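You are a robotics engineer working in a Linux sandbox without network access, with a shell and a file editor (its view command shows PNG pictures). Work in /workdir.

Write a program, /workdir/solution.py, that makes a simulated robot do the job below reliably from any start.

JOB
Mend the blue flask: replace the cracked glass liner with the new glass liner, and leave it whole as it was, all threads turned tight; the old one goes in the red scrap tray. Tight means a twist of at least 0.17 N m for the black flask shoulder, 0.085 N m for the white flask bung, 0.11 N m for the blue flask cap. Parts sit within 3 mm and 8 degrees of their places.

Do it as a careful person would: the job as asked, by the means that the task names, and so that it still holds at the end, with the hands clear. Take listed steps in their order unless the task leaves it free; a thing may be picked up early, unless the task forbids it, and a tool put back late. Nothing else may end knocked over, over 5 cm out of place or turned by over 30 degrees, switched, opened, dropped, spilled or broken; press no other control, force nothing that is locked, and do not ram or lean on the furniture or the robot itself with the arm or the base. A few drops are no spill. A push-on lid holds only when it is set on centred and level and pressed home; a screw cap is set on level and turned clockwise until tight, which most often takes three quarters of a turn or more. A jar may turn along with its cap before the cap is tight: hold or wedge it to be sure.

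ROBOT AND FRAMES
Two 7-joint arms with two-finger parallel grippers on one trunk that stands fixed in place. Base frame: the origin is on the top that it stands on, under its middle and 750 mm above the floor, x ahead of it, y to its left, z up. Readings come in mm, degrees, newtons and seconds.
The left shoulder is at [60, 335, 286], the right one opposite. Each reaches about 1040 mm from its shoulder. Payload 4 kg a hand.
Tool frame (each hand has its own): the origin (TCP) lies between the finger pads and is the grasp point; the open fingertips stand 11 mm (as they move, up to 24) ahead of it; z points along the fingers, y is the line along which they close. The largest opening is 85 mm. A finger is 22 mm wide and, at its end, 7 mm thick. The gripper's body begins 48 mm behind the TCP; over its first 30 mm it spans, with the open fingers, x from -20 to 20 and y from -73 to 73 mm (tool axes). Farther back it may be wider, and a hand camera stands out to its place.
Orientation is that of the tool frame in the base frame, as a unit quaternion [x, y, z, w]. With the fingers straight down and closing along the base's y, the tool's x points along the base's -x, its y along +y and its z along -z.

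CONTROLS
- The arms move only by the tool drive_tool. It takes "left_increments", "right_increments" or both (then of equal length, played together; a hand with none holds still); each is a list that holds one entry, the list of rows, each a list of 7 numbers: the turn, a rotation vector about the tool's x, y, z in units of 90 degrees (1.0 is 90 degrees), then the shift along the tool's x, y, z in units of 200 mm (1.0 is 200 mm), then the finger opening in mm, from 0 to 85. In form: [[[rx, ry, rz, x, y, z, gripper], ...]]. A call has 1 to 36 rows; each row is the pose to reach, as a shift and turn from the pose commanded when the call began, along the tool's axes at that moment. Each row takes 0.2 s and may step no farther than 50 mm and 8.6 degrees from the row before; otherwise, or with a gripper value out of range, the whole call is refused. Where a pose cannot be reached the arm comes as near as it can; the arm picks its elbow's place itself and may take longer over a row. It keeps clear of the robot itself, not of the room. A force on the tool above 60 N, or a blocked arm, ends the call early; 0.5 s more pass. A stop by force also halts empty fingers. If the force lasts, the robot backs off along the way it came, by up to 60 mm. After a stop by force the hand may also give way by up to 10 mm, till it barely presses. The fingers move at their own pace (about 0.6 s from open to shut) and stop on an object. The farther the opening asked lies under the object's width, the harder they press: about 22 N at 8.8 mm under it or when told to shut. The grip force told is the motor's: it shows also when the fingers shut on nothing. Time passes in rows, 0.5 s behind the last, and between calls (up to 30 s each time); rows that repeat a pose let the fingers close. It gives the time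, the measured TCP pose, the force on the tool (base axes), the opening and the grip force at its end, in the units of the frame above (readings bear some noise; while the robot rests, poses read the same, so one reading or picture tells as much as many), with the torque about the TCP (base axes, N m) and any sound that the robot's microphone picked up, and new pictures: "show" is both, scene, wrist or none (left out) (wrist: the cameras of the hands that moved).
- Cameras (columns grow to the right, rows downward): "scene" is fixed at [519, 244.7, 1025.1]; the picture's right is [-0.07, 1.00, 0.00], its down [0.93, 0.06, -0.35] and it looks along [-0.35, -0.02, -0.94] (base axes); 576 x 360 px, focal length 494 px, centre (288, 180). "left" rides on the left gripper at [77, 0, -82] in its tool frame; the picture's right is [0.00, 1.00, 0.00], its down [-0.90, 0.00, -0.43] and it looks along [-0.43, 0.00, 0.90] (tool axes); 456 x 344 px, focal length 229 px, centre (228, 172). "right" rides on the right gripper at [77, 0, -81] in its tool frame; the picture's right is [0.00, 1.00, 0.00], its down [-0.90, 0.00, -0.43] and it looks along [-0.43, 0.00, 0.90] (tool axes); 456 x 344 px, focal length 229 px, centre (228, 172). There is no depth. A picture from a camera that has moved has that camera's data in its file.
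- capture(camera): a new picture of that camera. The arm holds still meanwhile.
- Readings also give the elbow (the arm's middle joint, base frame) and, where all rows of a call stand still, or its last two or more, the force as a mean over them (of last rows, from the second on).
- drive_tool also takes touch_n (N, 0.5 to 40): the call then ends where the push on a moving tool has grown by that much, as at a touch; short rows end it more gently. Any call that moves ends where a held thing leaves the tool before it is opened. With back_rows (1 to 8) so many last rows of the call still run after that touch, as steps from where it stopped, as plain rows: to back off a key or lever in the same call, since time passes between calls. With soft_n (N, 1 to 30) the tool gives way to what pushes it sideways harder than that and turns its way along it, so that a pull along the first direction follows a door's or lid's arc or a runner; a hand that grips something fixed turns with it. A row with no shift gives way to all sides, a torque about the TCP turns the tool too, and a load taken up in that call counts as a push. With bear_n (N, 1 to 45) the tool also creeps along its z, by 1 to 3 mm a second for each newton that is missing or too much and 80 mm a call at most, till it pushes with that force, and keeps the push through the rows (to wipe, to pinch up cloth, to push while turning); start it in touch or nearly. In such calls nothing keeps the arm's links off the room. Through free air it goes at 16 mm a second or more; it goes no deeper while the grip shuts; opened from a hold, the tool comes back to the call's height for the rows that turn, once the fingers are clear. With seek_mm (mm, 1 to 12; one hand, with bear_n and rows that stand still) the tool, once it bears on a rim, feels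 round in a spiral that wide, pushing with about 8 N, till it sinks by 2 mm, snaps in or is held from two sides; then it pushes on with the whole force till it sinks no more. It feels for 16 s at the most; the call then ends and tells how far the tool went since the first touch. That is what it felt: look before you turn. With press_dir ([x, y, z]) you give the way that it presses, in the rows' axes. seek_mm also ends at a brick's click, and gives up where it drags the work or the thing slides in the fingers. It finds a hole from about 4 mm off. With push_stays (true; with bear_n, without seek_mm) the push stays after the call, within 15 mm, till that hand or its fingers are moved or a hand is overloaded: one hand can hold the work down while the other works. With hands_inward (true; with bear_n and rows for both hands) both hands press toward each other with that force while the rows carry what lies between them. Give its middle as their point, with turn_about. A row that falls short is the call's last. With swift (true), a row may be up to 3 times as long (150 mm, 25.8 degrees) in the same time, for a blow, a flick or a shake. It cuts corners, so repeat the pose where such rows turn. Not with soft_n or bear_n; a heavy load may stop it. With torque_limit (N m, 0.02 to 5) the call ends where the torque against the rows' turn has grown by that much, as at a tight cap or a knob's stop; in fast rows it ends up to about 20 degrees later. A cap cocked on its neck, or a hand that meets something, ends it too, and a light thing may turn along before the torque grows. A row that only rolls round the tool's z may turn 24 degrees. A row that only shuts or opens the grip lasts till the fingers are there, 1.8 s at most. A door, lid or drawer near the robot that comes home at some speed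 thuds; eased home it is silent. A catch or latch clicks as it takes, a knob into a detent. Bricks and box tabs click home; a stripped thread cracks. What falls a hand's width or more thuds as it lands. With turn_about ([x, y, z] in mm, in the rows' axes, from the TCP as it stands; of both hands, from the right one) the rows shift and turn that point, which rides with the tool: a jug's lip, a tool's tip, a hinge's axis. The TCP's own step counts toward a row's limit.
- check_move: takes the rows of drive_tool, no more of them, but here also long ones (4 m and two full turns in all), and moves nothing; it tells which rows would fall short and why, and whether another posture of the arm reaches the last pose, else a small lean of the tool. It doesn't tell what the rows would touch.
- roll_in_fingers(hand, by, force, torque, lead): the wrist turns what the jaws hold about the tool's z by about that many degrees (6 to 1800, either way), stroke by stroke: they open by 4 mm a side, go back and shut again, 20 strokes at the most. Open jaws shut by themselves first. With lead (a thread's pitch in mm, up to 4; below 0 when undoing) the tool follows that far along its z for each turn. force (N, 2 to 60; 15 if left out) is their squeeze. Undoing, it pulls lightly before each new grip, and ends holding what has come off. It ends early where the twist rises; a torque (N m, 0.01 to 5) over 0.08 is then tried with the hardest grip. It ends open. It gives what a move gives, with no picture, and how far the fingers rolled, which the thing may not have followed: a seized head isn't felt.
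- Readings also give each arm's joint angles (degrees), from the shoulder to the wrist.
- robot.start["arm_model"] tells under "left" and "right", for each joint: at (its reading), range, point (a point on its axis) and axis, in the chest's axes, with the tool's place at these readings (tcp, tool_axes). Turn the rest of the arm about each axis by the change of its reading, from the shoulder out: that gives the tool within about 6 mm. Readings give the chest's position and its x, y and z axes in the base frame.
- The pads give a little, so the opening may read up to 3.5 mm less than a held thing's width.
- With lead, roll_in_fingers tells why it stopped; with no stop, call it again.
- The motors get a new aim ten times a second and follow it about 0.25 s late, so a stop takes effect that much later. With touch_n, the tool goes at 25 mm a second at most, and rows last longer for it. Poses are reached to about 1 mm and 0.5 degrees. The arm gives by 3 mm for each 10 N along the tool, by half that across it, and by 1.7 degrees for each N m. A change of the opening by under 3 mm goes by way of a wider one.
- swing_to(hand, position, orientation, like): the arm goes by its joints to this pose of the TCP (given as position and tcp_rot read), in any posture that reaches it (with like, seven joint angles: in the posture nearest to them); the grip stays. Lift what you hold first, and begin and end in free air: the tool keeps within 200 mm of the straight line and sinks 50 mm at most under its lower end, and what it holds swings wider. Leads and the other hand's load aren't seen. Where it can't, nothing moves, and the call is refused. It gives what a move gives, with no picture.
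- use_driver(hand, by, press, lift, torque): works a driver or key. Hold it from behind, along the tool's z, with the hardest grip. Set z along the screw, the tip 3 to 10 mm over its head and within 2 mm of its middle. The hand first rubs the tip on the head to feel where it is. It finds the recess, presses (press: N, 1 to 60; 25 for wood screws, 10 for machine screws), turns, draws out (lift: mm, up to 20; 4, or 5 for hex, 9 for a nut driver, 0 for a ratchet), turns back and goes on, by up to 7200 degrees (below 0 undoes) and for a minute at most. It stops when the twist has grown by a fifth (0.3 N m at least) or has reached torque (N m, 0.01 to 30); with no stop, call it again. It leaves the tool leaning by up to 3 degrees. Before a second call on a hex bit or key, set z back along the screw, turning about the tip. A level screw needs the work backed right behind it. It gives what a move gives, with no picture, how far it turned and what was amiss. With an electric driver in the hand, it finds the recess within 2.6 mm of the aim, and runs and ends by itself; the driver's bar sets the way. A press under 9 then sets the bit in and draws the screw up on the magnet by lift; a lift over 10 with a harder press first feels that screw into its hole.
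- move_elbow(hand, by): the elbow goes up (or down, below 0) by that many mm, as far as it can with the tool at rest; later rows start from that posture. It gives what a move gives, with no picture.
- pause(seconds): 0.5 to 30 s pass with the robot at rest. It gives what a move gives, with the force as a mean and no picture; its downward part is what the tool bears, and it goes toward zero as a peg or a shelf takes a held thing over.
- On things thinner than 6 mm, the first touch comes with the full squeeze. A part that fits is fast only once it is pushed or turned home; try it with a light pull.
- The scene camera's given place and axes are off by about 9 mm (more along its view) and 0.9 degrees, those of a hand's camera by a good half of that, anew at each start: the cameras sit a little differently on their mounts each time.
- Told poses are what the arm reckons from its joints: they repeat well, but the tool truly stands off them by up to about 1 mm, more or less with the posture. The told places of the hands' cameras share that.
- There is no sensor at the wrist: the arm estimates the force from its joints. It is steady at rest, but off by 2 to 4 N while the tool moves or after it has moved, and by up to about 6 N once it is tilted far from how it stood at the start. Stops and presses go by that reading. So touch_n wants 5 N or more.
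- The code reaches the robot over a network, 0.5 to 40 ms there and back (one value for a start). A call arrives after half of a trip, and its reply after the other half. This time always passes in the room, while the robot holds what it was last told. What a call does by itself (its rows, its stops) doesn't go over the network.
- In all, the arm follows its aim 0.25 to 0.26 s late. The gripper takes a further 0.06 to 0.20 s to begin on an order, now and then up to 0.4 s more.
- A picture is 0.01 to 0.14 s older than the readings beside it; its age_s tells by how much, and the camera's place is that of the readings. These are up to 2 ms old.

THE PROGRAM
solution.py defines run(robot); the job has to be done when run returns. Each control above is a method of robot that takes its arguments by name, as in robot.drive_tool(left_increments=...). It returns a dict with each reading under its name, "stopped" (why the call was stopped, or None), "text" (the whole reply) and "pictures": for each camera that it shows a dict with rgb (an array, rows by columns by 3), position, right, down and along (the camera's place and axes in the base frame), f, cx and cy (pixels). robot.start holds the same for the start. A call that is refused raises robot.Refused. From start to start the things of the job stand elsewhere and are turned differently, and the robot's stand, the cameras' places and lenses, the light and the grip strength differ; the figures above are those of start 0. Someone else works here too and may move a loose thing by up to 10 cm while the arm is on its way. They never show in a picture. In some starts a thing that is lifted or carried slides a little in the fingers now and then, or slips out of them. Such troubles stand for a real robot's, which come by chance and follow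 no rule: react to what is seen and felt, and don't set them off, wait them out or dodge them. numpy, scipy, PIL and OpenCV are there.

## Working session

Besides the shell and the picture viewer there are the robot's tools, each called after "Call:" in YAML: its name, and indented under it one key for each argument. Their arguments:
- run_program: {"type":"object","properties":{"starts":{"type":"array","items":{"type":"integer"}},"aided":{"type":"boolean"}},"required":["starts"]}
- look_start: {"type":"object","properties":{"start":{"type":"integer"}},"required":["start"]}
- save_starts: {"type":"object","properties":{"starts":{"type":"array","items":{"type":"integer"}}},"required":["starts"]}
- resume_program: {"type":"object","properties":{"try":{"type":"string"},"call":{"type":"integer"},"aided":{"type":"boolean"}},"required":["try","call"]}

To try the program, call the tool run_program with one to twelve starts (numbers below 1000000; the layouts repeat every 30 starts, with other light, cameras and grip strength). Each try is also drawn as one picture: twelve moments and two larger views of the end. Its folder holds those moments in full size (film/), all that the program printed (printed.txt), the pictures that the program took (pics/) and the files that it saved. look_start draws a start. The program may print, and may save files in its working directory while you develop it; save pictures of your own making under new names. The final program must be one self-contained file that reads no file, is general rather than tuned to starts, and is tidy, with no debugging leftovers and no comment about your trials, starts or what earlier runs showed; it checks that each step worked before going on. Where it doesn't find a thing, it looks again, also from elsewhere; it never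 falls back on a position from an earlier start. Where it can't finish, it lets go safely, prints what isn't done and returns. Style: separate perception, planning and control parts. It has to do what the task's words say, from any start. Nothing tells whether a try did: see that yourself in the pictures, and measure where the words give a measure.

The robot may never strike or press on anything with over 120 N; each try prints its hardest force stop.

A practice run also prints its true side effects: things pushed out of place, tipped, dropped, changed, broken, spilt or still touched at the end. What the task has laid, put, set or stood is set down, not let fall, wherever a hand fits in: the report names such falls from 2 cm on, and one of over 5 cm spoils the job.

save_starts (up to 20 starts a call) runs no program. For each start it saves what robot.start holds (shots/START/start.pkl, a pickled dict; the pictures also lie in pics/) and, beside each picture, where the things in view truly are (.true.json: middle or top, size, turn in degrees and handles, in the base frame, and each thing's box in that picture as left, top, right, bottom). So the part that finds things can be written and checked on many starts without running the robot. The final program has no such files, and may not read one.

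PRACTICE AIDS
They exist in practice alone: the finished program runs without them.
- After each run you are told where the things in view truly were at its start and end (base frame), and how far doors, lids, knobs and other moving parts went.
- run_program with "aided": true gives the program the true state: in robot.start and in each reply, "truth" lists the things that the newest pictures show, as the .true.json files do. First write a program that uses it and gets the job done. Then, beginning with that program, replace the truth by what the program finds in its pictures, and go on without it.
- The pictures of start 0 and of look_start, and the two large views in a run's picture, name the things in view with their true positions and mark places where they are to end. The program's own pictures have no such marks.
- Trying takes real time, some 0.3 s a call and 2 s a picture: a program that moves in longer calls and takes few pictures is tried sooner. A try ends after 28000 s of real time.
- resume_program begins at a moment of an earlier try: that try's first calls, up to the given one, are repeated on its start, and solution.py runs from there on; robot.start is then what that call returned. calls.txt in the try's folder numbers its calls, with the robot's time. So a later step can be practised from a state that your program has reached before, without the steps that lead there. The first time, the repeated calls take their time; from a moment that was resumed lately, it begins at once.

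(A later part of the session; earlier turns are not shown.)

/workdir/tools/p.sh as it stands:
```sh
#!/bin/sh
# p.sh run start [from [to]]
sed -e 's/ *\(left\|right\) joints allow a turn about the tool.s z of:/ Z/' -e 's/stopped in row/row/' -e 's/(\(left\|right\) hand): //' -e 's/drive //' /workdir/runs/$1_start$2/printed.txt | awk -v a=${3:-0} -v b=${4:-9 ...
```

```bash
cd /workdir && W=260 tools/p.sh 035 22 72 230 | sed -e 's/ tray:[^ ]*//' -e 's/ cap:[^ ]*//' | grep -v "n=1  p.*F=\[-\?[0-2]\.[0-9], -\?[0-2]\.[0-9], -\?[0-2]\.[0-9]\] w=\(80\|56\|46\)"
```

```text
#72 [181.0] r n=5  p=[175.1, -102.1, 170.9] yaw=-117 tilt=0.0 F=[-0.1, -0.6, 0.8] w=80.5  
#74 [183.3] r n=1  p=[175.0, -102.1, 176.8] yaw=-116 tilt=0.2 F=[-0.5, -1.0, 0.1] w=59.6  
#75 [184.1] r n=1  p=[175.0, -102.1, 176.8] yaw=-116 tilt=0.0 F=[-0.6, -1.2, 0.0] w=59.6  
#76 [186.4] r n=9  p=[174.6, -102.0, 226.7] yaw=-116 tilt=0.0 F=[-0.1, 0.2, -1.8] w=59.6  
#77 [187.1] r n=1  p=[174.7, -102.1, 266.9] yaw=-116 tilt=0.1 F=[0.6, 0.1, -1.9] w=59.6  
#78 look right new:[223,-239,75]y-40t0 green:[175,-101,143]y-84t0 yellow:[175,-101,153]y-84t0 orange:[175,-101,164]y-84t0 shoulder:[175,-101,241]y-121t0 cracked:[175,-101,91]y-84t0 case:[175,-101,69]y-84t0
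#79 [191.9] r n=21  p=[286.7, -31.3, 102.1] yaw=-127 tilt=0.1 F=[-0.1, -1.6, -0.3] w=59.6  
#80 [194.0] move_r n=0 {'by': 51.586575367186356} p=[286.5, -31.1, 101.7] yaw=-127 tilt=0.0 F=[-1.1, -0.2, 0.2] w=59.6  
#81 [197.4] r n=14 {'touch_n': 7.0} p=[286.2, -31.1, 52.0] yaw=-127 tilt=0.0 F=[0.3, 0.5, 0.8] w=59.6 STOP the force on the tool changed by as much 
#83 [199.8] r n=5  p=[287.5, -31.6, 235.5] yaw=-127 tilt=0.3 F=[-1.4, -0.1, -1.0] w=80.0  
STEP take the upper rings off
#84 [200.7] r n=1  p=[287.3, -31.9, 235.0] yaw=-127 tilt=0.1 F=[-0.6, -0.6, -0.2] w=55.9  
#85 [204.8] r n=18  p=[175.1, -100.8, 234.6] yaw=-116 tilt=0.2 F=[-0.2, 0.5, 0.6] w=55.9  
#86 [205.6] r n=1  p=[175.1, -101.4, 214.7] yaw=-117 tilt=0.2 F=[0.1, 0.1, -0.4] w=55.9  
#87 [207.9] r n=9 {'touch_n': 7.0} p=[175.3, -101.3, 172.3] yaw=-116 tilt=0.2 F=[-0.3, 1.0, -0.2] w=55.9  
#88 [209.5] r n=1  p=[175.2, -101.2, 172.2] yaw=-117 tilt=0.2 F=[-0.4, 1.0, -0.5] w=40.5  
#89 [211.2] r n=6  p=[175.5, -101.5, 215.2] yaw=-117 tilt=0.2 F=[0.2, -1.1, 0.1] w=40.5  
#90 look right new:[223,-239,75]y-40t0 green:[175,-101,143]y-84t0 yellow:[175,-102,195]y-84t0 orange:[175,-102,206]y-84t0 shoulder:[287,-31,26]y-131t0 cracked:[175,-101,91]y-84t0 case:[175,-101,69]y-84t0
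#91 [217.8] r n=30  p=[301.6, -143.1, 73.5] yaw=-242 tilt=0.1 F=[-1.5, 0.7, 0.8] w=40.5  
#92 [221.2] r n=14 {'touch_n': 7.0} p=[301.0, -142.5, 24.8] yaw=-242 tilt=0.0 F=[0.5, -0.8, 0.6] w=40.5 STOP the force on the tool changed by as much 
#94 [223.8] r n=6  p=[300.9, -143.8, 234.7] yaw=-242 tilt=0.3 F=[-0.3, 0.8, -1.2] w=56.4  
STEP take the buffer ring off
#96 [230.4] r n=26  p=[174.7, -102.5, 235.6] yaw=-116 tilt=0.4 F=[-0.8, 0.6, -0.4] w=46.5  
#98 [234.1] r n=12 {'touch_n': 7.0} p=[175.2, -101.9, 159.1] yaw=-117 tilt=0.3 F=[-0.5, 0.0, -1.4] w=46.5  
#99 [235.0] r n=1  p=[175.0, -101.7, 160.1] yaw=-117 tilt=0.3 F=[-0.1, -0.1, -0.7] w=40.5  
#100 [235.9] r n=2  p=[175.5, -102.1, 178.1] yaw=-116 tilt=0.3 F=[-0.3, -0.9, -0.4] w=40.5  
#101 [236.8] r n=2  p=[174.6, -101.7, 191.0] yaw=-116 tilt=0.3 F=[-0.1, -0.8, -1.1] w=34.7  
#102 [237.7] r n=1  p=[175.2, -102.0, 192.0] yaw=-117 tilt=0.4 F=[0.9, -1.0, 0.4] w=18.4 STOP the held thing left the tool; the comman 
#103 [238.4] r n=1  p=[175.2, -101.9, 192.0] yaw=-117 tilt=0.4 F=[0.8, -0.8, 1.3] w=18.4  
#104 [239.3] r n=2  p=[174.7, -102.1, 215.3] yaw=-117 tilt=0.2 F=[-0.3, 0.4, 0.5] w=18.4  
#105 look right new:[223,-239,75]y-40t0 green:[175,-102,194]y-85t1 yellow:[301,-142,5]y150t0 orange:[301,-142,16]y150t0 shoulder:[287,-31,26]y-131t0 cracked:[175,-101,91]y-85t0 case:[175,-101,69]y-84t0
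#106 [244.8] r n=21  p=[357.3, -408.9, 75.8] yaw=-95 tilt=0.2 F=[-0.3, 0.6, -0.7] w=18.4  
#107 [248.2] r n=14 {'touch_n': 7.0} p=[357.3, -408.5, 26.0] yaw=-95 tilt=0.2 F=[-1.8, -0.2, 1.1] w=18.4 STOP the force on the tool changed by as much 
#109 [251.0] r n=6  p=[358.0, -409.1, 235.2] yaw=-95 tilt=0.2 F=[-0.1, 0.4, -0.9] w=56.8  
STEP put the cracked liner in the scrap tray
#111 [256.6] r n=18  p=[174.7, -101.8, 234.7] yaw=-116 tilt=0.1 F=[1.6, -2.2, 0.6] w=56.4  
#113 [259.8] r n=10 {'touch_n': 7.0} p=[175.5, -102.2, 166.9] yaw=-116 tilt=0.1 F=[1.0, 1.7, 1.0] w=56.4  
#115 [261.6] r n=1  p=[175.2, -101.7, 167.3] yaw=-116 tilt=0.0 F=[0.5, 0.1, 0.5] w=34.0  
#116 [264.9] r n=14  p=[175.4, -102.3, 330.6] yaw=-116 tilt=0.0 F=[1.1, -0.7, -1.1] w=34.0  
#117 [271.3] r n=29  p=[215.3, 140.7, 204.8] yaw=-228 tilt=0.3 F=[0.3, -1.3, -1.4] w=34.0  
#118 [274.8] r n=14 {'touch_n': 7.0} p=[214.8, 141.8, 155.1] yaw=-228 tilt=0.3 F=[0.1, -0.4, 0.3] w=34.0 STOP the force on the tool changed by as much 
#120 [276.9] r n=2  p=[215.3, 139.8, 235.1] yaw=-228 tilt=0.3 F=[-0.9, 0.8, -1.6] w=56.4  
#121 look right new:[223,-239,75]y-40t0 shoulder:[287,-31,26]y-131t0 cracked:[215,141,79]y164t0 case:[175,-101,69]y-84t0
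STEP put the new liner in
#122 [283.7] r n=30  p=[256.1, -529.4, 448.8] yaw=-225 tilt=0.3 F=[-1.3, -0.4, -1.0] w=56.4  
#123 [285.9] move_r n=0 {'by': 53.555552291848585} p=[256.1, -529.1, 449.6] yaw=-225 tilt=0.3 F=[-0.8, -0.6, -0.5] w=56.4  
#125 [293.4] l n=29  p=[219.5, -238.5, 237.0] yaw=-254 tilt=0.3 F=[0.4, -2.2, -0.1] w=56.4  
#127 [295.0] l n=2  p=[222.2, -238.8, 235.4] yaw=-254 tilt=0.1 F=[-0.6, -1.8, 0.0] w=56.4  
#128 look left new:[223,-239,75]y-40t0 yellow:[301,-142,5]y150t0 orange:[301,-142,16]y150t0 shoulder:[287,-31,26]y-131t0 cracked:[215,141,79]y164t0 case:[175,-101,69]y-84t0
#129 [296.0] l n=2  p=[224.6, -242.6, 195.2] yaw=-254 tilt=0.4 F=[-0.8, -1.5, 0.6] w=56.4  
#130 look left new:[223,-239,75]y-40t0 yellow:[301,-142,5]y150t0 orange:[301,-142,16]y150t0 shoulder:[287,-31,26]y-131t0 cracked:[215,141,79]y164t0 case:[175,-101,69]y-84t0
#132 [299.1] l n=9 {'touch_n': 7.0} p=[223.9, -241.9, 150.8] yaw=-254 tilt=0.4 F=[-0.2, -1.4, 0.4] w=56.4  
#133 [300.7] l n=1  p=[223.9, -241.9, 150.7] yaw=-254 tilt=0.4 F=[0.1, -1.5, 0.5] w=34.0  
#134 [301.8] l n=3  p=[222.8, -241.6, 180.9] yaw=-254 tilt=0.4 F=[-1.8, -1.9, -2.0] w=34.0  
#135 [306.5] l n=21  p=[174.9, -100.6, 329.0] yaw=-255 tilt=0.4 F=[1.8, -0.5, -1.4] w=34.0  
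#136 [307.2] l n=1  p=[174.6, -101.1, 291.9] yaw=-255 tilt=0.3 F=[0.8, -0.7, -0.9] w=34.0  
#137 [307.9] l n=1  p=[174.7, -101.0, 292.3] yaw=-255 tilt=0.4 F=[0.8, -1.5, -0.8] w=34.0  
#138 [308.9] l n=2  p=[174.8, -101.3, 293.0] yaw=-255 tilt=0.3 F=[0.1, -3.3, -1.4] w=34.0  
#139 look left new:[174,-97,217]y-41t1 yellow:[301,-142,5]y150t0 orange:[301,-142,16]y150t0 shoulder:[287,-31,26]y-131t0 cracked:[215,141,79]y164t0 case:[175,-101,69]y-84t0
#140 [315.0] l n=26 {'touch_n': 7.0} p=[175.5, -102.2, 166.7] yaw=-255 tilt=0.3 F=[0.4, -1.2, 0.0] w=34.0 STOP the force on the tool changed by as much 
#142 [317.0] l n=2  p=[174.7, -99.2, 215.4] yaw=-255 tilt=0.5 F=[-0.1, -1.6, -0.6] w=56.4  
#143 look left new:[175,-99,91]y-40t0 yellow:[301,-142,5]y150t0 orange:[301,-142,16]y150t0 shoulder:[287,-31,26]y-131t0 cracked:[215,141,79]y164t0 case:[175,-99,69]y-84t0
STEP put the buffer ring back
#144 [324.3] l n=33  p=[254.2, 531.0, 448.3] yaw=-135 tilt=0.5 F=[-0.6, -0.7, -1.5] w=56.4  
#146 [325.9] l n=2  p=[258.1, 528.2, 449.1] yaw=-135 tilt=0.2 F=[0.0, -2.2, -1.7] w=56.4  
#148 [332.4] r n=26  p=[355.8, -409.7, 234.9] yaw=-95 tilt=0.2 F=[-0.2, -0.5, 0.3] w=56.4  
#149 look right new:[175,-99,91]y-40t0 green:[358,-408,5]y-63t0 yellow:[301,-142,5]y150t0 orange:[301,-142,16]y150t0 shoulder:[287,-31,26]y-131t0 cracked:[215,141,79]y164t0 case:[175,-99,69]y-84t0
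#150 [334.0] r n=5  p=[357.4, -409.5, 53.6] yaw=-95 tilt=0.2 F=[0.7, 0.2, 0.3] w=56.4  
#151 look right new:[175,-99,91]y-40t0 green:[358,-408,5]y-63t0 yellow:[301,-142,5]y150t0 orange:[301,-142,16]y150t0 shoulder:[287,-31,26]y-131t0 cracked:[215,141,79]y164t0 case:[175,-99,69]y-84t0
#153 [336.4] r n=6 {'touch_n': 7.0} p=[357.7, -408.6, 25.7] yaw=-95 tilt=0.2 F=[0.1, 0.9, 0.1] w=56.4  
#154 [337.6] r n=1  p=[358.2, -408.8, 27.2] yaw=-95 tilt=0.3 F=[0.2, 0.5, 4.2] w=18.4  
#155 [338.7] r n=3  p=[356.8, -409.0, 55.5] yaw=-95 tilt=0.2 F=[1.0, 0.2, -0.6] w=18.4  
#156 [343.9] r n=22  p=[173.9, -101.7, 235.7] yaw=-117 tilt=0.3 F=[0.0, -0.7, -1.5] w=18.4  
#157 [344.6] r n=1  p=[175.2, -101.8, 200.9] yaw=-117 tilt=0.4 F=[-0.2, -1.0, 0.6] w=18.4  
#158 [345.3] r n=1  p=[175.1, -101.9, 201.0] yaw=-117 tilt=0.4 F=[-0.4, -0.6, 0.2] w=18.4  
#159 [346.2] r n=2  p=[174.4, -101.3, 199.8] yaw=-116 tilt=0.2 F=[-1.1, -0.1, 0.8] w=18.4  
#160 [347.1] r n=2  p=[175.1, -102.0, 199.7] yaw=-117 tilt=0.1 F=[-1.0, 1.1, 0.6] w=18.4  
#161 [348.0] r n=2  p=[174.8, -100.5, 199.9] yaw=-116 tilt=0.4 F=[-0.2, 0.4, 1.9] w=18.4  
#162 [348.7] r n=1  p=[174.9, -101.1, 193.1] yaw=-116 tilt=0.4 F=[-0.2, -0.2, 5.6] w=18.4  
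#163 [349.4] r n=1  p=[175.2, -100.8, 193.1] yaw=-116 tilt=0.4 F=[-0.2, -0.1, 5.9] w=18.4  
#164 [350.3] r n=2  p=[175.0, -100.0, 193.1] yaw=-117 tilt=0.3 F=[-0.4, -0.5, 10.8] w=18.4  
#165 [351.2] r n=2  p=[175.6, -101.1, 193.1] yaw=-116 tilt=0.3 F=[-1.1, 0.4, 15.2] w=18.4  
#166 [352.2] r n=2  p=[175.3, -100.9, 192.8] yaw=-117 tilt=0.1 F=[-0.2, 1.3, 20.0] w=18.4  
#167 [353.8] r n=1  p=[175.2, -100.9, 192.9] yaw=-117 tilt=0.1 F=[0.1, 0.7, -0.1] w=41.6  
#168 look right new:[175,-99,91]y-40t0 green:[177,-101,165]y-86t23 yellow:[301,-142,5]y150t0 orange:[301,-142,16]y150t0 shoulder:[287,-31,26]y-131t0 cracked:[215,141,79]y164t0 case:[175,-99,69]y-84t0
#169 [354.7] r n=2 {'touch_n': 7.0} p=[174.6, -103.3, 178.9] yaw=-117 tilt=0.5 F=[-0.3, 0.1, 0.1] w=41.6  
#173 [357.9] r n=2  p=[174.6, -101.2, 214.8] yaw=-117 tilt=0.1 F=[0.7, 0.4, 0.0] w=46.5  
#174 look right new:[175,-99,91]y-40t0 green:[179,-101,164]y-87t35 yellow:[301,-142,5]y150t0 orange:[301,-142,16]y150t0 shoulder:[287,-31,26]y-131t0 cracked:[215,141,79]y164t0 case:[175,-99,69]y-84t0
green seated False
STEP put the upper rings back
#176 [364.7] r n=26  p=[301.1, -142.5, 234.4] yaw=-242 tilt=0.4 F=[0.0, 0.8, 1.1] w=56.4  
#177 look right new:[175,-99,91]y-40t0 green:[179,-101,164]y-87t35 yellow:[301,-142,5]y150t0 orange:[301,-142,16]y150t0 shoulder:[287,-31,26]y-131t0 cracked:[215,141,79]y164t0 case:[175,-99,69]y-84t0
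#178 [366.3] r n=5  p=[301.8, -144.5, 65.8] yaw=-242 tilt=0.5 F=[0.3, -0.4, 0.8] w=56.4  
#179 look right new:[175,-99,91]y-40t0 yellow:[301,-142,5]y150t0 orange:[301,-142,16]y150t0 shoulder:[287,-31,26]y-131t0 cracked:[215,141,79]y164t0 case:[175,-99,69]y-84t0
#181 [369.4] r n=9 {'touch_n': 7.0} p=[301.5, -144.6, 23.9] yaw=-242 tilt=0.3 F=[0.0, 0.9, 0.4] w=56.4  
#182 [370.8] r n=1  p=[301.6, -144.6, 23.9] yaw=-242 tilt=0.3 F=[-0.9, -0.3, 0.6] w=40.5  
#183 [371.9] r n=3  p=[301.3, -144.9, 53.9] yaw=-242 tilt=0.3 F=[-0.6, 0.2, -0.8] w=40.5  
#184 [378.4] r n=30  p=[175.2, -100.9, 234.7] yaw=-117 tilt=0.3 F=[0.2, -0.7, -0.6] w=40.5  
#185 [379.1] r n=1  p=[174.8, -101.0, 199.5] yaw=-116 tilt=0.3 F=[-0.2, 0.9, 0.6] w=40.5  
#186 [379.9] r n=1  p=[174.9, -100.7, 200.0] yaw=-116 tilt=0.3 F=[0.1, 0.8, 0.2] w=40.5  
#187 [380.8] r n=2  p=[175.5, -101.6, 199.9] yaw=-116 tilt=0.3 F=[0.5, 0.9, 0.2] w=40.5  
#188 [382.2] r n=11 {'touch_n': 7.0} p=[175.4, -100.5, 194.0] yaw=-117 tilt=0.2 F=[0.4, -0.7, 0.1] w=40.5 STOP the force on the tool changed by as much 
#189 [383.1] r n=2  p=[174.6, -102.7, 197.8] yaw=-116 tilt=0.4 F=[-0.6, 0.1, 0.0] w=40.5  
#190 [384.7] r n=15 {'touch_n': 7.0} p=[175.2, -102.0, 193.7] yaw=-116 tilt=0.1 F=[-0.7, -0.1, -0.1] w=40.5 STOP the force on the tool changed by as much 
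#193 look right new:[175,-99,91]y-40t0 green:[179,-101,164]y-88t33 yellow:[174,-105,176]y-82t18 orange:[172,-107,186]y-81t18 shoulder:[287,-31,26]y-131t0 cracked:[215,141,79]y164t0 case:[175,-99,69]y-84t0
seals 193.7 [np.False_, np.False_, np.False_]
STEP put the top back
#195 [391.5] r n=18  p=[286.6, -32.0, 234.1] yaw=-127 tilt=0.5 F=[-0.2, -1.2, 0.2] w=80.5  
#196 look right new:[175,-99,91]y-40t0 green:[179,-101,164]y-88t33 yellow:[174,-105,176]y-82t18 orange:[172,-107,186]y-81t18 shoulder:[287,-31,26]y-131t0 cracked:[215,141,79]y164t0 case:[175,-99,69]y-84t0
#197 [392.7] r n=3  p=[287.2, -31.2, 119.2] yaw=-127 tilt=0.5 F=[-0.9, 0.5, 0.7] w=80.5  
#198 look right new:[175,-99,91]y-40t0 yellow:[174,-105,176]y-82t18 orange:[172,-107,186]y-81t18 shoulder:[287,-31,26]y-131t0 cracked:[215,141,79]y164t0 case:[175,-99,69]y-84t0
#201 [395.1] r n=2  p=[286.5, -32.3, 120.2] yaw=-127 tilt=0.1 F=[-0.7, 0.3, 1.3] w=80.5  
#202 [398.4] r n=14 {'touch_n': 7.0} p=[286.5, -33.3, 51.7] yaw=-128 tilt=0.0 F=[-0.3, 0.8, 0.5] w=80.5  
#203 [400.0] r n=1  p=[286.9, -32.2, 51.9] yaw=-127 tilt=0.1 F=[0.7, -0.3, -0.1] w=59.6  
#204 [401.1] r n=3  p=[287.1, -32.8, 82.0] yaw=-127 tilt=0.1 F=[-0.3, 0.9, -0.5] w=59.6  
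#205 [406.1] r n=22  p=[174.2, -101.0, 251.4] yaw=-117 tilt=0.1 F=[0.2, 0.4, -1.2] w=59.6  
#206 [406.8] r n=1  p=[174.1, -101.0, 228.7] yaw=-117 tilt=0.1 F=[-0.7, -0.5, -0.3] w=59.6  
#207 [407.5] r n=1  p=[174.1, -101.0, 229.1] yaw=-117 tilt=0.1 F=[-0.7, -0.2, -0.4] w=59.6  
#208 [408.4] r n=2  p=[175.7, -101.2, 229.0] yaw=-116 tilt=0.1 F=[-0.8, -0.3, -1.4] w=59.6  
#209 [409.3] r n=2  p=[174.9, -101.7, 228.5] yaw=-116 tilt=0.1 F=[-0.3, -0.6, -0.4] w=59.6  
#210 [411.2] r n=15 {'touch_n': 7.0} p=[174.7, -102.0, 212.1] yaw=-116 tilt=0.0 F=[-0.6, -0.8, 2.3] w=59.6 STOP the force on the tool changed by as much 
#211 [412.1] r n=2  p=[174.5, -101.2, 215.9] yaw=-116 tilt=0.1 F=[0.4, 0.4, -0.9] w=59.6  
#212 [413.4] r n=23 {'touch_n': 7.0} p=[175.3, -101.2, 213.2] yaw=-117 tilt=0.0 F=[0.3, -0.5, 1.9] w=59.6 STOP the force on the tool changed by as much 
top 213.2
STEP screw the top tight
#215 [416.9] r n=4  p=[174.9, -101.4, 220.8] yaw=-57 tilt=0.3 F=[0.0, 1.2, -0.9] w=80.7  
#216 [417.8] r n=2  p=[175.8, -100.2, 187.9] yaw=-57 tilt=0.3 F=[-1.2, -3.6, 28.3] w=81.2  
#217 [418.5] r n=1  p=[175.6, -100.7, 186.6] yaw=-57 tilt=0.3 F=[-1.7, -3.4, 26.4] w=81.2  
#218 [419.4] r n=2  p=[176.2, -100.4, 182.6] yaw=-57 tilt=0.9 F=[-1.6, -6.4, 38.5] w=82.3  
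#219 [420.3] r n=2  p=[174.8, -100.9, 179.6] yaw=-56 tilt=0.5 F=[-2.1, -7.6, 46.2] w=82.8  
#220 [421.2] r n=2  p=[174.3, -101.3, 178.5] yaw=-57 tilt=0.2 F=[-4.3, -7.9, 51.6] w=83.5  
#221 [422.8] r n=1  p=[177.2, -99.2, 179.3] yaw=-57 tilt=0.5 F=[1.5, -3.9, 50.3] w=76.4  
#222 [426.4] r n=10 {'bear_n': 7.0} p=[174.1, -101.7, 181.9] yaw=-176 tilt=0.9 F=[-1.8, 2.1, 9.5] w=75.7  
#223 [428.2] r n=1  p=[174.6, -100.8, 183.2] yaw=-177 tilt=1.0 F=[0.8, 0.3, 3.1] w=80.5  
#224 [430.8] r n=7  p=[173.8, -102.8, 187.4] yaw=-57 tilt=0.9 F=[0.7, 0.5, 2.2] w=80.7  
#225 [431.7] r n=1  p=[175.4, -98.2, 182.0] yaw=-57 tilt=0.3 F=[1.2, 1.1, 19.2] w=81.7  
#226 [432.4] r n=1  p=[175.6, -98.9, 182.1] yaw=-57 tilt=0.2 F=[0.6, 1.5, 18.3] w=81.7  
#227 [433.3] r n=2  p=[174.8, -99.0, 180.2] yaw=-57 tilt=0.3 F=[-0.4, 0.7, 33.5] w=82.3  
#228 [434.2] r n=2  p=[174.8, -100.6, 179.0] yaw=-56 tilt=0.3 F=[-0.7, 0.9, 44.0] w=82.8  
#229 [435.1] r n=2  p=[174.8, -101.0, 178.1] yaw=-56 tilt=0.5 F=[-2.2, -0.1, 50.6] w=83.3  
#230 [437.2] r n=1  p=[176.9, -99.2, 179.2] yaw=-57 tilt=0.4 F=[3.7, 0.8, 49.7] w=75.7  
```

```bash
cd /workdir && wc -l src/* && cat src/a_base.py src/b_perception.py
```

```text
  122 src/a_base.py
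  335 src/b_perception.py
  289 src/c_planning.py
  232 src/d_control.py
  104 src/e_search.py
  292 src/f_job.py
 1374 total
"""Mend the vacuum flask: swap its cracked glass liner for the new one.

The shoulder is unscrewed together with the bung and the cap that sit tight on
it, the three rings are laid aside, the liners are exchanged, and everything
goes back in reverse order.  Lengths are in mm, angles in degrees.
"""
import math
from collections import namedtuple

import cv2
import numpy as np
from scipy import ndimage, optimize
from scipy.spatial import cKDTree
from scipy.spatial.transform import Rotation

# ----------------------------------------------------------------------------
# The parts
# ----------------------------------------------------------------------------

# An upright round part: its colour, its radius and that of its bore, the
# heights of its foot and top, its taper and the bevel of its top edge.
Drum = namedtuple("Drum", "colour radius bore foot top taper bevel", defaults=(0.0, 0.0))

# The room that something takes up on the bench.
Post = namedtuple("Post", "xy radius top")

# The parts as they sit in the whole flask, which stands in its holder.
CAP = Drum("blue", 30.0, 0.0, 147.0, 195.0, 1.5, 2.5)
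SHOULDER = Drum("black", 32.0, 0.0, 120.0, 147.0)
CASE = Drum("blue", 30.0, 27.5, 40.0, 130.0)
LIP_SEAL = Drum("orange", 20.0, 13.0, 158.0, 169.0)
CENTRING_RING = Drum("yellow", 20.0, 17.0, 148.0, 158.0)
BUFFER_RING = Drum("green", 20.0, 17.0, 139.0, 148.0)

LINER_RADIUS, LINER_BODY, LINER_HEIGHT, LINER_SEAT = 26.5, 127.0, 150.0, 16.0
NECK_RADIUS, MOUTH_RADIUS = 16.2, 13.0
NECK_TOP = LINER_SEAT + LINER_HEIGHT
TRAY_RIM, TRAY_FLOOR = 35.0, 4.0

# What the hand carries as one piece: the part by which it is seen, the height of
# its foot in the flask, its radius, how far that foot hangs under the TCP, the
# range of its width between the shut fingers, and the opening that passes over it.
Load = namedtuple("Load", "name drum seat radius hang widths opening")
TOP = Load("the flask's top", CAP, SHOULDER.foot, 33.0, 52.0, (56.0, 63.0), 80.0)
SEALS = Load("the pair of upper rings", LIP_SEAL, CENTRING_RING.foot, 20.0, 24.0, (36.0, 42.0), 56.0)
BUFFER = Load("the buffer ring", BUFFER_RING, BUFFER_RING.foot, 28.0, 25.5, (5.0, 27.0), 56.0)
OLD_LINER = Load("the cracked liner", None, LINER_SEAT, LINER_RADIUS, 151.0, (30.0, 36.0), 56.0)
NEW_LINER = OLD_LINER._replace(name="the new liner")
FLASK, TRAY = "the flask", "the scrap tray"


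def lowered(drum, by):
    """The same part, standing so much lower."""
    return drum._replace(foot=drum.foot - by, top=drum.top - by)


def height_of(load):
    return load.drum.top - load.seat if load.drum else LINER_HEIGHT


def flask_posts(xy, top):
    """The holder's plate and collar, and what stands in it up to a height."""
    return [Post(xy, 72.0, 12.0), Post(xy, 42.0, CASE.foot), Post(xy, SHOULDER.radius, top)]


def posts_of(load, xy):
    """The room that a load takes up where it is set down."""
    if load.drum:
        return [Post(xy, load.radius, height_of(load))]
    return [Post(xy, LINER_RADIUS, LINER_BODY + TRAY_FLOOR), Post(xy, NECK_RADIUS, LINER_HEIGHT + TRAY_FLOOR)]


class Failure(Exception):
    """A step could not be done."""


class Slipped(Failure):
    """What the hand carried has left it."""


# ----------------------------------------------------------------------------
# Geometry
# ----------------------------------------------------------------------------

UP = np.array([0.0, 0.0, 1.0])

# A place of the TCP.  The hand camera looks toward `yaw`; `lean` tips the
# fingers that way, about the line along which they close.
Pose = namedtuple("Pose", "point yaw lean", defaults=(0.0,))


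def at(xy, z):
    return np.array([xy[0], xy[1], z], float)


def heading(angle):
    return np.array([math.cos(math.radians(angle)), math.sin(math.radians(angle))])


def bearing(vector):
    return math.degrees(math.atan2(vector[1], vector[0]))


def wrapped(angle):
    return (angle + 180.0) % 360.0 - 180.0


def distance(a, b):
    return float(np.linalg.norm(np.asarray(a, float) - np.asarray(b, float)))


def attitude(yaw, lean=0.0):
    """The tool's axes (as columns) for fingers that point down."""
    turn = Rotation.from_euler("ZY", [yaw, -lean], degrees=True).as_matrix()
    return turn @ np.diag([-1.0, 1.0, -1.0])


def turn_between(a, b):
    """The rotation vector from axes a to axes b, in the axes a."""
    return Rotation.from_matrix(a.T @ b).as_rotvec(degrees=True)


# ----------------------------------------------------------------------------
# Perception
# ----------------------------------------------------------------------------

# Hue, its tolerance and the least saturation of the coloured parts.
PAINTS = {"red": (2.0, 9.0, 0.40), "orange": (21.0, 10.0, 0.42), "yellow": (45.0, 12.0, 0.42),
          "green": (130.0, 35.0, 0.25), "blue": (213.0, 28.0, 0.32)}
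# How far a hand camera may sit off its told place: shifts, then turns.
MOUNT_PLAY = np.array([3.5, 3.5, 9.0, 0.4, 0.4, 0.4])


class Lens:
    """How a hand camera truly sits: a shift and a turn in its own axes."""

    def __init__(self):
        self.error = np.zeros(6)


class View:
    """A picture and the camera that took it."""

    def __init__(self, picture, lens=None):
        self.rgb = balanced(np.asarray(picture["rgb"], np.float32))
        self.lens = lens or Lens()
        self.told_place = np.array(picture["position"], float)
        self.told_axes = Rotation.from_matrix(np.array(
            [picture["right"], picture["down"], picture["along"]], float).T).as_matrix()
        self.focal = picture["f"]
        self.centre = np.array([picture["cx"], picture["cy"]]) - 0.5
        self.shades = {}

    def camera(self, error=None):
        error = self.lens.error if error is None else error
        turn = Rotation.from_rotvec(error[3:], degrees=True).as_matrix()
        return self.told_place + self.told_axes @ error[:3], self.told_axes @ turn

    def project(self, points, error=None):
        place, axes = self.camera(error)
        local = (np.asarray(points, float) - place) @ axes
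        depth = np.where(local[..., 2:] > 1.0, local[..., 2:], np.nan)
        return self.centre + self.focal * local[..., :2] / depth

    def sample(self, image, points):
        """The image's values where the points show in it; NaN outside the picture."""
        return picked(image, self.project(points))

    def shade(self, colour):
        """For each pixel, from 0 to 1, how well it has a colour."""
        if colour not in self.shades:
            self.shades[colour] = shade_of(self.rgb, colour).astype(np.float32)
        return self.shades[colour]


def picked(image, pixels):
    columns, rows = np.nan_to_num(pixels, nan=-9.0).reshape(-1, 2).T
    return ndimage.map_coordinates(image, [rows, columns], order=1, cval=np.nan).reshape(pixels.shape[:-1])


def ramp(values, low, high):
    return np.clip((values - low) / (high - low), 0.0, 1.0)


def balanced(rgb):
    """The picture without its colour cast, going by its greyish pixels."""
    most, least = rgb.max(-1), rgb.min(-1)
    grey = rgb[(most > 50.0) & (most < 215.0) & (least > 0.68 * most)]
    if len(grey) < 500:
        return rgb
    return (rgb / np.median(grey / grey.mean(1, keepdims=True), 0)).clip(0, 255).astype(np.float32)


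def shade_of(rgb, colour):
    hue, _, value = np.moveaxis(cv2.cvtColor(rgb, cv2.COLOR_RGB2HSV), -1, 0)
    saturation = np.ptp(rgb, axis=-1) / (value + 10.0)
    if colour == "black":
        return ramp(value, 75.0, 45.0) * ramp(saturation, 0.4, 0.25)
    middle, tolerance, least = PAINTS[colour]
    return (ramp(np.abs(wrapped(hue - middle)), 1.3 * tolerance, 0.8 * tolerance)
            * ramp(saturation, least - 0.08, least + 0.08))


def grid(centre, reach, step):
    """Places on the bench around a centre, as an array of rows by columns by 2."""
    offsets = [step * np.arange(-(r // step), r // step + 1) for r in np.broadcast_to(reach, 2)]
    return np.stack(np.meshgrid(*offsets, indexing="ij"), -1) + np.asarray(centre, float)[:2]


def raised(places, z):
    return np.concatenate([places, np.full(places.shape[:-1] + (1,), float(z))], -1)


def peak(places, scores):
    best = np.unravel_index(np.argmax(scores), scores.shape)
    return places[best], float(scores[best])


def coloured(view, colour, places, radius, heights, angles=(-50, -25, 0, 25, 50)):
    """The share of a colour on arcs round each place; angles count from the camera's side."""
    toward = view.camera()[0][:2] - places
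    toward = toward / (np.linalg.norm(toward, axis=-1, keepdims=True) + 1e-9)
    aside = np.stack([-toward[..., 1], toward[..., 0]], -1)
    shown = [view.sample(view.shade(colour), raised(
        places + radius * (toward * heading(a)[0] + aside * heading(a)[1]), z))
        for z in heights for a in angles]
    return np.nan_to_num(shown).mean(0)


def drum_likeness(view, drum, places):
    """How much the picture shows a part at each place: its colour, and none around it."""
    all_round = range(0, 360, 30)
    face = (drum.radius + drum.bore) / 2 if drum.bore else drum.radius - 7.0
    top = coloured(view, drum.colour, places, face, [drum.top], all_round)
    side = coloured(view, drum.colour, places, drum.radius, [(drum.foot + 3 * drum.top) / 4])
    around = coloured(view, drum.colour, places, 1.3 * drum.radius, [drum.top], range(90, 271, 30))
    return (0.7 * top + 0.3 * side) * (1.0 - around)


def flask_likeness(view, places):
    """How much the picture shows a blue cap, black band and blue case at each place."""
    band = coloured(view, "black", places, SHOULDER.radius, (128, 139), (-50, 0, 50))
    case = coloured(view, "blue", places, CASE.radius, (55, 80, 100), (-50, 0, 50))
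    return drum_likeness(view, CAP, places) * (0.3 + 0.35 * band + 0.35 * case)


def spot_flask(views):
    """The rough place of the whole flask, or None."""
    places = grid((200.0, 50.0), (250.0, 850.0), 6.0)
    place, likeness = peak(places, sum(flask_likeness(view, places) for view in views))
    return place if likeness > 0.2 else None


def outline(view, drum, xy, count=80):
    """A part's silhouette: points relative to its axis, and outward normals in the picture."""
    circle = np.array([heading(angle) for angle in np.arange(0.0, 360.0, 4.0)])
    points = np.vstack([raised(circle * radius, z) for radius, z in (
        (drum.radius, drum.foot), (drum.radius - drum.taper, drum.top - drum.bevel),
        (drum.radius - drum.taper - drum.bevel, drum.top))])
    pixels = view.project(points + at(xy, 0.0))
    if np.isnan(pixels).any():
        return np.zeros((0, 3)), np.zeros((0, 2))
    hull = cv2.convexHull(pixels.astype(np.float32), returnPoints=False)[:, 0]
    hull = np.append(hull, hull[0])
    sides = np.diff(pixels[hull], axis=0)
    marks = np.concatenate([[0.0], np.cumsum(np.linalg.norm(sides, axis=1))])
    stops = np.linspace(0.0, marks[-1], count, endpoint=False)
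    along = sides[np.searchsorted(marks, stops, side="right") - 1]
    return (np.stack([np.interp(stops, marks, column) for column in points[hull].T], 1),
            np.stack([along[:, 1], -along[:, 0]], 1) / np.linalg.norm(along, axis=1, keepdims=True))


def edges(view, drum, xy, reach):
    """Where a part's colour ends near its expected outline: (points, normals, pixels)."""
    points, normals = outline(view, drum, xy)
    steps = np.arange(-reach - 3.0, reach + 3.1, 0.5)
    expected = view.project(points + at(xy, 0.0))
    track = expected[:, None] + steps[:, None] * normals[:, None]
    rgb = np.stack([picked(view.rgb[..., channel], track) for channel in range(3)], -1)
    shade = picked(view.shade(drum.colour), track)
    slope = np.linalg.norm(np.gradient(rgb, axis=1), axis=-1)[:, 6:-6]
    inside, outside = shade[:, 2:-10], np.maximum(shade[:, 9:-3], shade[:, 12:])
    ending = np.nan_to_num(inside - outside) > 0.6
    rows = np.arange(len(points))
    best = np.argmax(np.nan_to_num(slope) * ending, axis=1).clip(1, slope.shape[1] - 2)
    before, middle, after = (slope[rows, best + k] for k in (-1, 0, 1))
    found = ending[rows, best] & (middle > before) & (middle >= after) & (middle > 4.0)
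    between = (after - before)[found] / (4 * middle - 2 * before - 2 * after)[found]
    shift = steps[6:-6][best[found]] + 0.5 * between
    return points[found], normals[found], expected[found] + shift[:, None] * normals[found]


def fit_outline(views, drum, xy, calibrate=False):
    """(xy, the share of the outline that fits).  It can correct the views' lens as well."""
    lens, share = views[0].lens, 0.0
    for reach in (14.0, 8.0, 4.0, 3.0) if calibrate else (7.0, 3.0, 3.0):
        found = [edges(view, drum, xy, reach) for view in views]
        if sum(len(points) for points, _, _ in found) < 12:
            return xy, 0.0

        def misses(values):
            error = values[2:] if calibrate else None
            return np.concatenate([
                ((view.project(points + at(values, 0.0), error) - pixels) * normals).sum(1)
                for view, (points, normals, pixels) in zip(views, found)])

        def cost(values):
            robust = np.log1p((misses(values) / (0.2 * reach)) ** 2) ** 0.5 * np.sign(misses(values))
            return np.append(robust, values[2:] / MOUNT_PLAY if calibrate else [])

        values = optimize.least_squares(cost, np.append(xy, lens.error if calibrate else [])).x
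        xy, share = values[:2], np.sum(np.abs(misses(values)) < 1.2) / (80.0 * len(views))
        if calibrate:
            lens.error = values[2:]
    return xy, float(share)


def locate(views, drum, around, reach):
    """The exact place of a coloured part near a place, or None."""
    places = grid(around, reach, 1.5 if drum.bore else 4.0)
    xy, likeness = peak(places, sum(drum_likeness(view, drum, places) for view in views))
    if likeness < 0.4:
        return None
    xy, share = fit_outline(views, drum, xy)
    return xy if share > 0.3 else None


def mouth_likeness(view, places, top):
    """How much the picture shows a liner's mouth, a light ring round a hole, at each place."""
    step = places[1, 0, 0] - places[0, 0, 0]
    light = view.sample(np.log(view.rgb.mean(-1) + 25.0), raised(places, top))
    slopes = np.nan_to_num([ndimage.gaussian_filter(light, 0.7 / step, order=order) / step
                            for order in ((1, 0), (0, 1))])
    x, y = (slopes / np.hypot(np.hypot(*slopes), 0.05)).astype(np.float32)
    offsets = grid((0.0, 0.0), NECK_RADIUS + 3.0, step)
    radius = np.linalg.norm(offsets, axis=-1)
    u, v = np.moveaxis(offsets, -1, 0) / np.maximum(radius, step)

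    def on_circle(size, *terms):
        weights = np.exp(-0.5 * ((radius - size) / 0.6) ** 2)
        return sum(cv2.filter2D(field, -1, (kernel * weights / weights.sum()).astype(np.float32),
                                borderType=cv2.BORDER_CONSTANT) for field, kernel in terms)

    def edge_on(size):
        return on_circle(size, (x * x - y * y, u * u - v * v), (x * y, 4 * u * v))

    brighter = on_circle(MOUTH_RADIUS, (x, u), (y, v))
    return (edge_on(MOUTH_RADIUS) + edge_on(NECK_RADIUS) + brighter) / 3.0


def spot_liner(views, around, reach, elsewhere, clutter):
    """The rough place of a liner that stands on the open bench, clear of some posts, or None."""
    places = grid(around, reach, 1.0)
    votes = ndimage.uniform_filter(sum(
        ndimage.maximum_filter(ramp(mouth_likeness(view, places, LINER_HEIGHT), 0.3, 0.6), 5)
        for view in views), 3)
    for post in elsewhere:
        votes[np.linalg.norm(places - post.xy, axis=-1) < post.radius + LINER_RADIUS - 5.0] = 0.0
    for _ in range(8):
        place, count = peak(places, votes)
        if count < 1.3:
            break
        near = clutter[np.linalg.norm(clutter[:, :2] - place, axis=1) < 60.0]
        if np.sum((2.0 * near[:, 2]) ** 2 * (near[:, 3] > 60.0)) < 0.5 * math.pi * 60.0 ** 2:
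            return place
        votes[np.linalg.norm(places - place, axis=-1) < 20.0] = 0.0
    return None


def locate_mouth(view, top, around, reach):
    """The exact place of a liner's mouth at a height, or None."""
    places = grid(around, reach + 25.0, 0.25)
    near = np.linalg.norm(places - around, axis=-1) <= reach
    place, likeness = peak(places, mouth_likeness(view, places, top) * near)
    return place if likeness > 0.4 else None


def locate_load(view, load, around, reach):
    """The exact place of a load that stands on the bench, or None."""
    if load.drum:
        return locate([view], lowered(load.drum, load.seat), around, reach)
    return locate_mouth(view, LINER_HEIGHT, around, reach)


def ring_seated(view, ring, axis):
    """Whether a ring shows at its height on the liner's neck."""
    heights = ring.foot + 3.0, ring.top - 3.0
    return coloured(view, ring.colour, axis, ring.radius, heights, (-30, -15, 0, 15, 30)) > 0.4


def tray_floor(views, around, reach):
    """(places, depth): how far each place lies inside the red tray, in mm."""
    places = grid(around, reach, 3.0)
    depth = np.zeros(places.shape[:2])
    for view in views:
        red = cv2.morphologyEx(np.uint8(view.shade("red") > 0.5), cv2.MORPH_OPEN, np.ones((5, 5)))
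        outlines = cv2.findContours(red, cv2.RETR_EXTERNAL, cv2.CHAIN_APPROX_SIMPLE)[0]
        if not outlines:
            continue
        largest = max(map(cv2.contourArea, outlines))
        pieces = [piece for piece in outlines if cv2.contourArea(piece) >= 0.2 * largest]
        whole = cv2.fillConvexPoly(np.zeros(red.shape, np.float32), cv2.convexHull(np.vstack(pieces)), 1.0)
        inside = np.all([view.sample(whole, raised(places, z)) > 0.5 for z in (0.0, TRAY_RIM)], 0)
        if red.sum() > 0.4 * whole.sum():
            depth = np.maximum(depth, 3.0 * ndimage.distance_transform_edt(np.pad(inside, 1))[1:-1, 1:-1])
    return places, depth


def spot_tray(views, around, reach):
    """The place where a liner stands farthest from the tray's walls, or None."""
    places, depth = tray_floor(views, around, reach)
    if depth.max() < LINER_RADIUS + 15.0:
        return None
    return places[depth >= depth.max() - 4.0].mean(0)


def robot_mask(view, capsules):
    """The pixels that the camera's own fingers or other parts of the robot may cover."""
    mask = np.zeros(view.rgb.shape[:2], np.uint8)
    mask[int(0.62 * len(mask)):] = 1
    place, axes = view.camera()
    for begin, end, radius in capsules:
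        for point in np.linspace(begin, end, 20):
            depth = (point - place) @ axes[:, 2]
            if depth > 30.0:
                size = 1.15 * radius * view.focal * distance(point, place) ** 0.5 / depth ** 1.5
                cv2.circle(mask, view.project(point).astype(int).tolist(), int(size), 1, -1)
    return mask > 0


def bare_bench(view, capsules):
    """For each pixel, whether it shows the plain grey bench."""
    smooth = cv2.GaussianBlur(view.rgb, (0, 0), 1.2)
    light = smooth.mean(-1)
    plain = ((np.ptp(smooth, axis=-1) < 0.10 * light + 3.0) & (light > 45.0)
             & (ndimage.morphological_gradient(light, 5) < 0.12 * light + 2.0)
             & ~robot_mask(view, capsules))
    usual = np.median(light[plain]) if plain.any() else 0.0
    return (plain & (light > 0.55 * usual) & (light < 1.45 * usual)).astype(np.float32)


def clutter_of(views, capsules):
    """What stands on the bench or was not seen, as rows of x, y, radius and height.

    A point is empty where the bench or the tray shows through it in two pictures.
    """
    step, levels = 12.0, np.arange(0.0, 300.0, 12.0)
    places = grid((230.0, 0.0), (330.0, 1050.0), step)
    clear = np.zeros(levels.shape + places.shape[:2])
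    for view in views:
        bench = bare_bench(view, capsules)
        low = np.maximum(bench, view.shade("red"))
        clear += [view.sample(low if z > TRAY_RIM else bench, raised(places, z)) > 0.5 for z in levels]
    clear[-1] = 2
    heights = levels[np.argmax(clear >= 2, 0)]
    return np.column_stack([places[heights > 0], np.full(np.sum(heights > 0), step / 2),
                            heights[heights > 0]])
```

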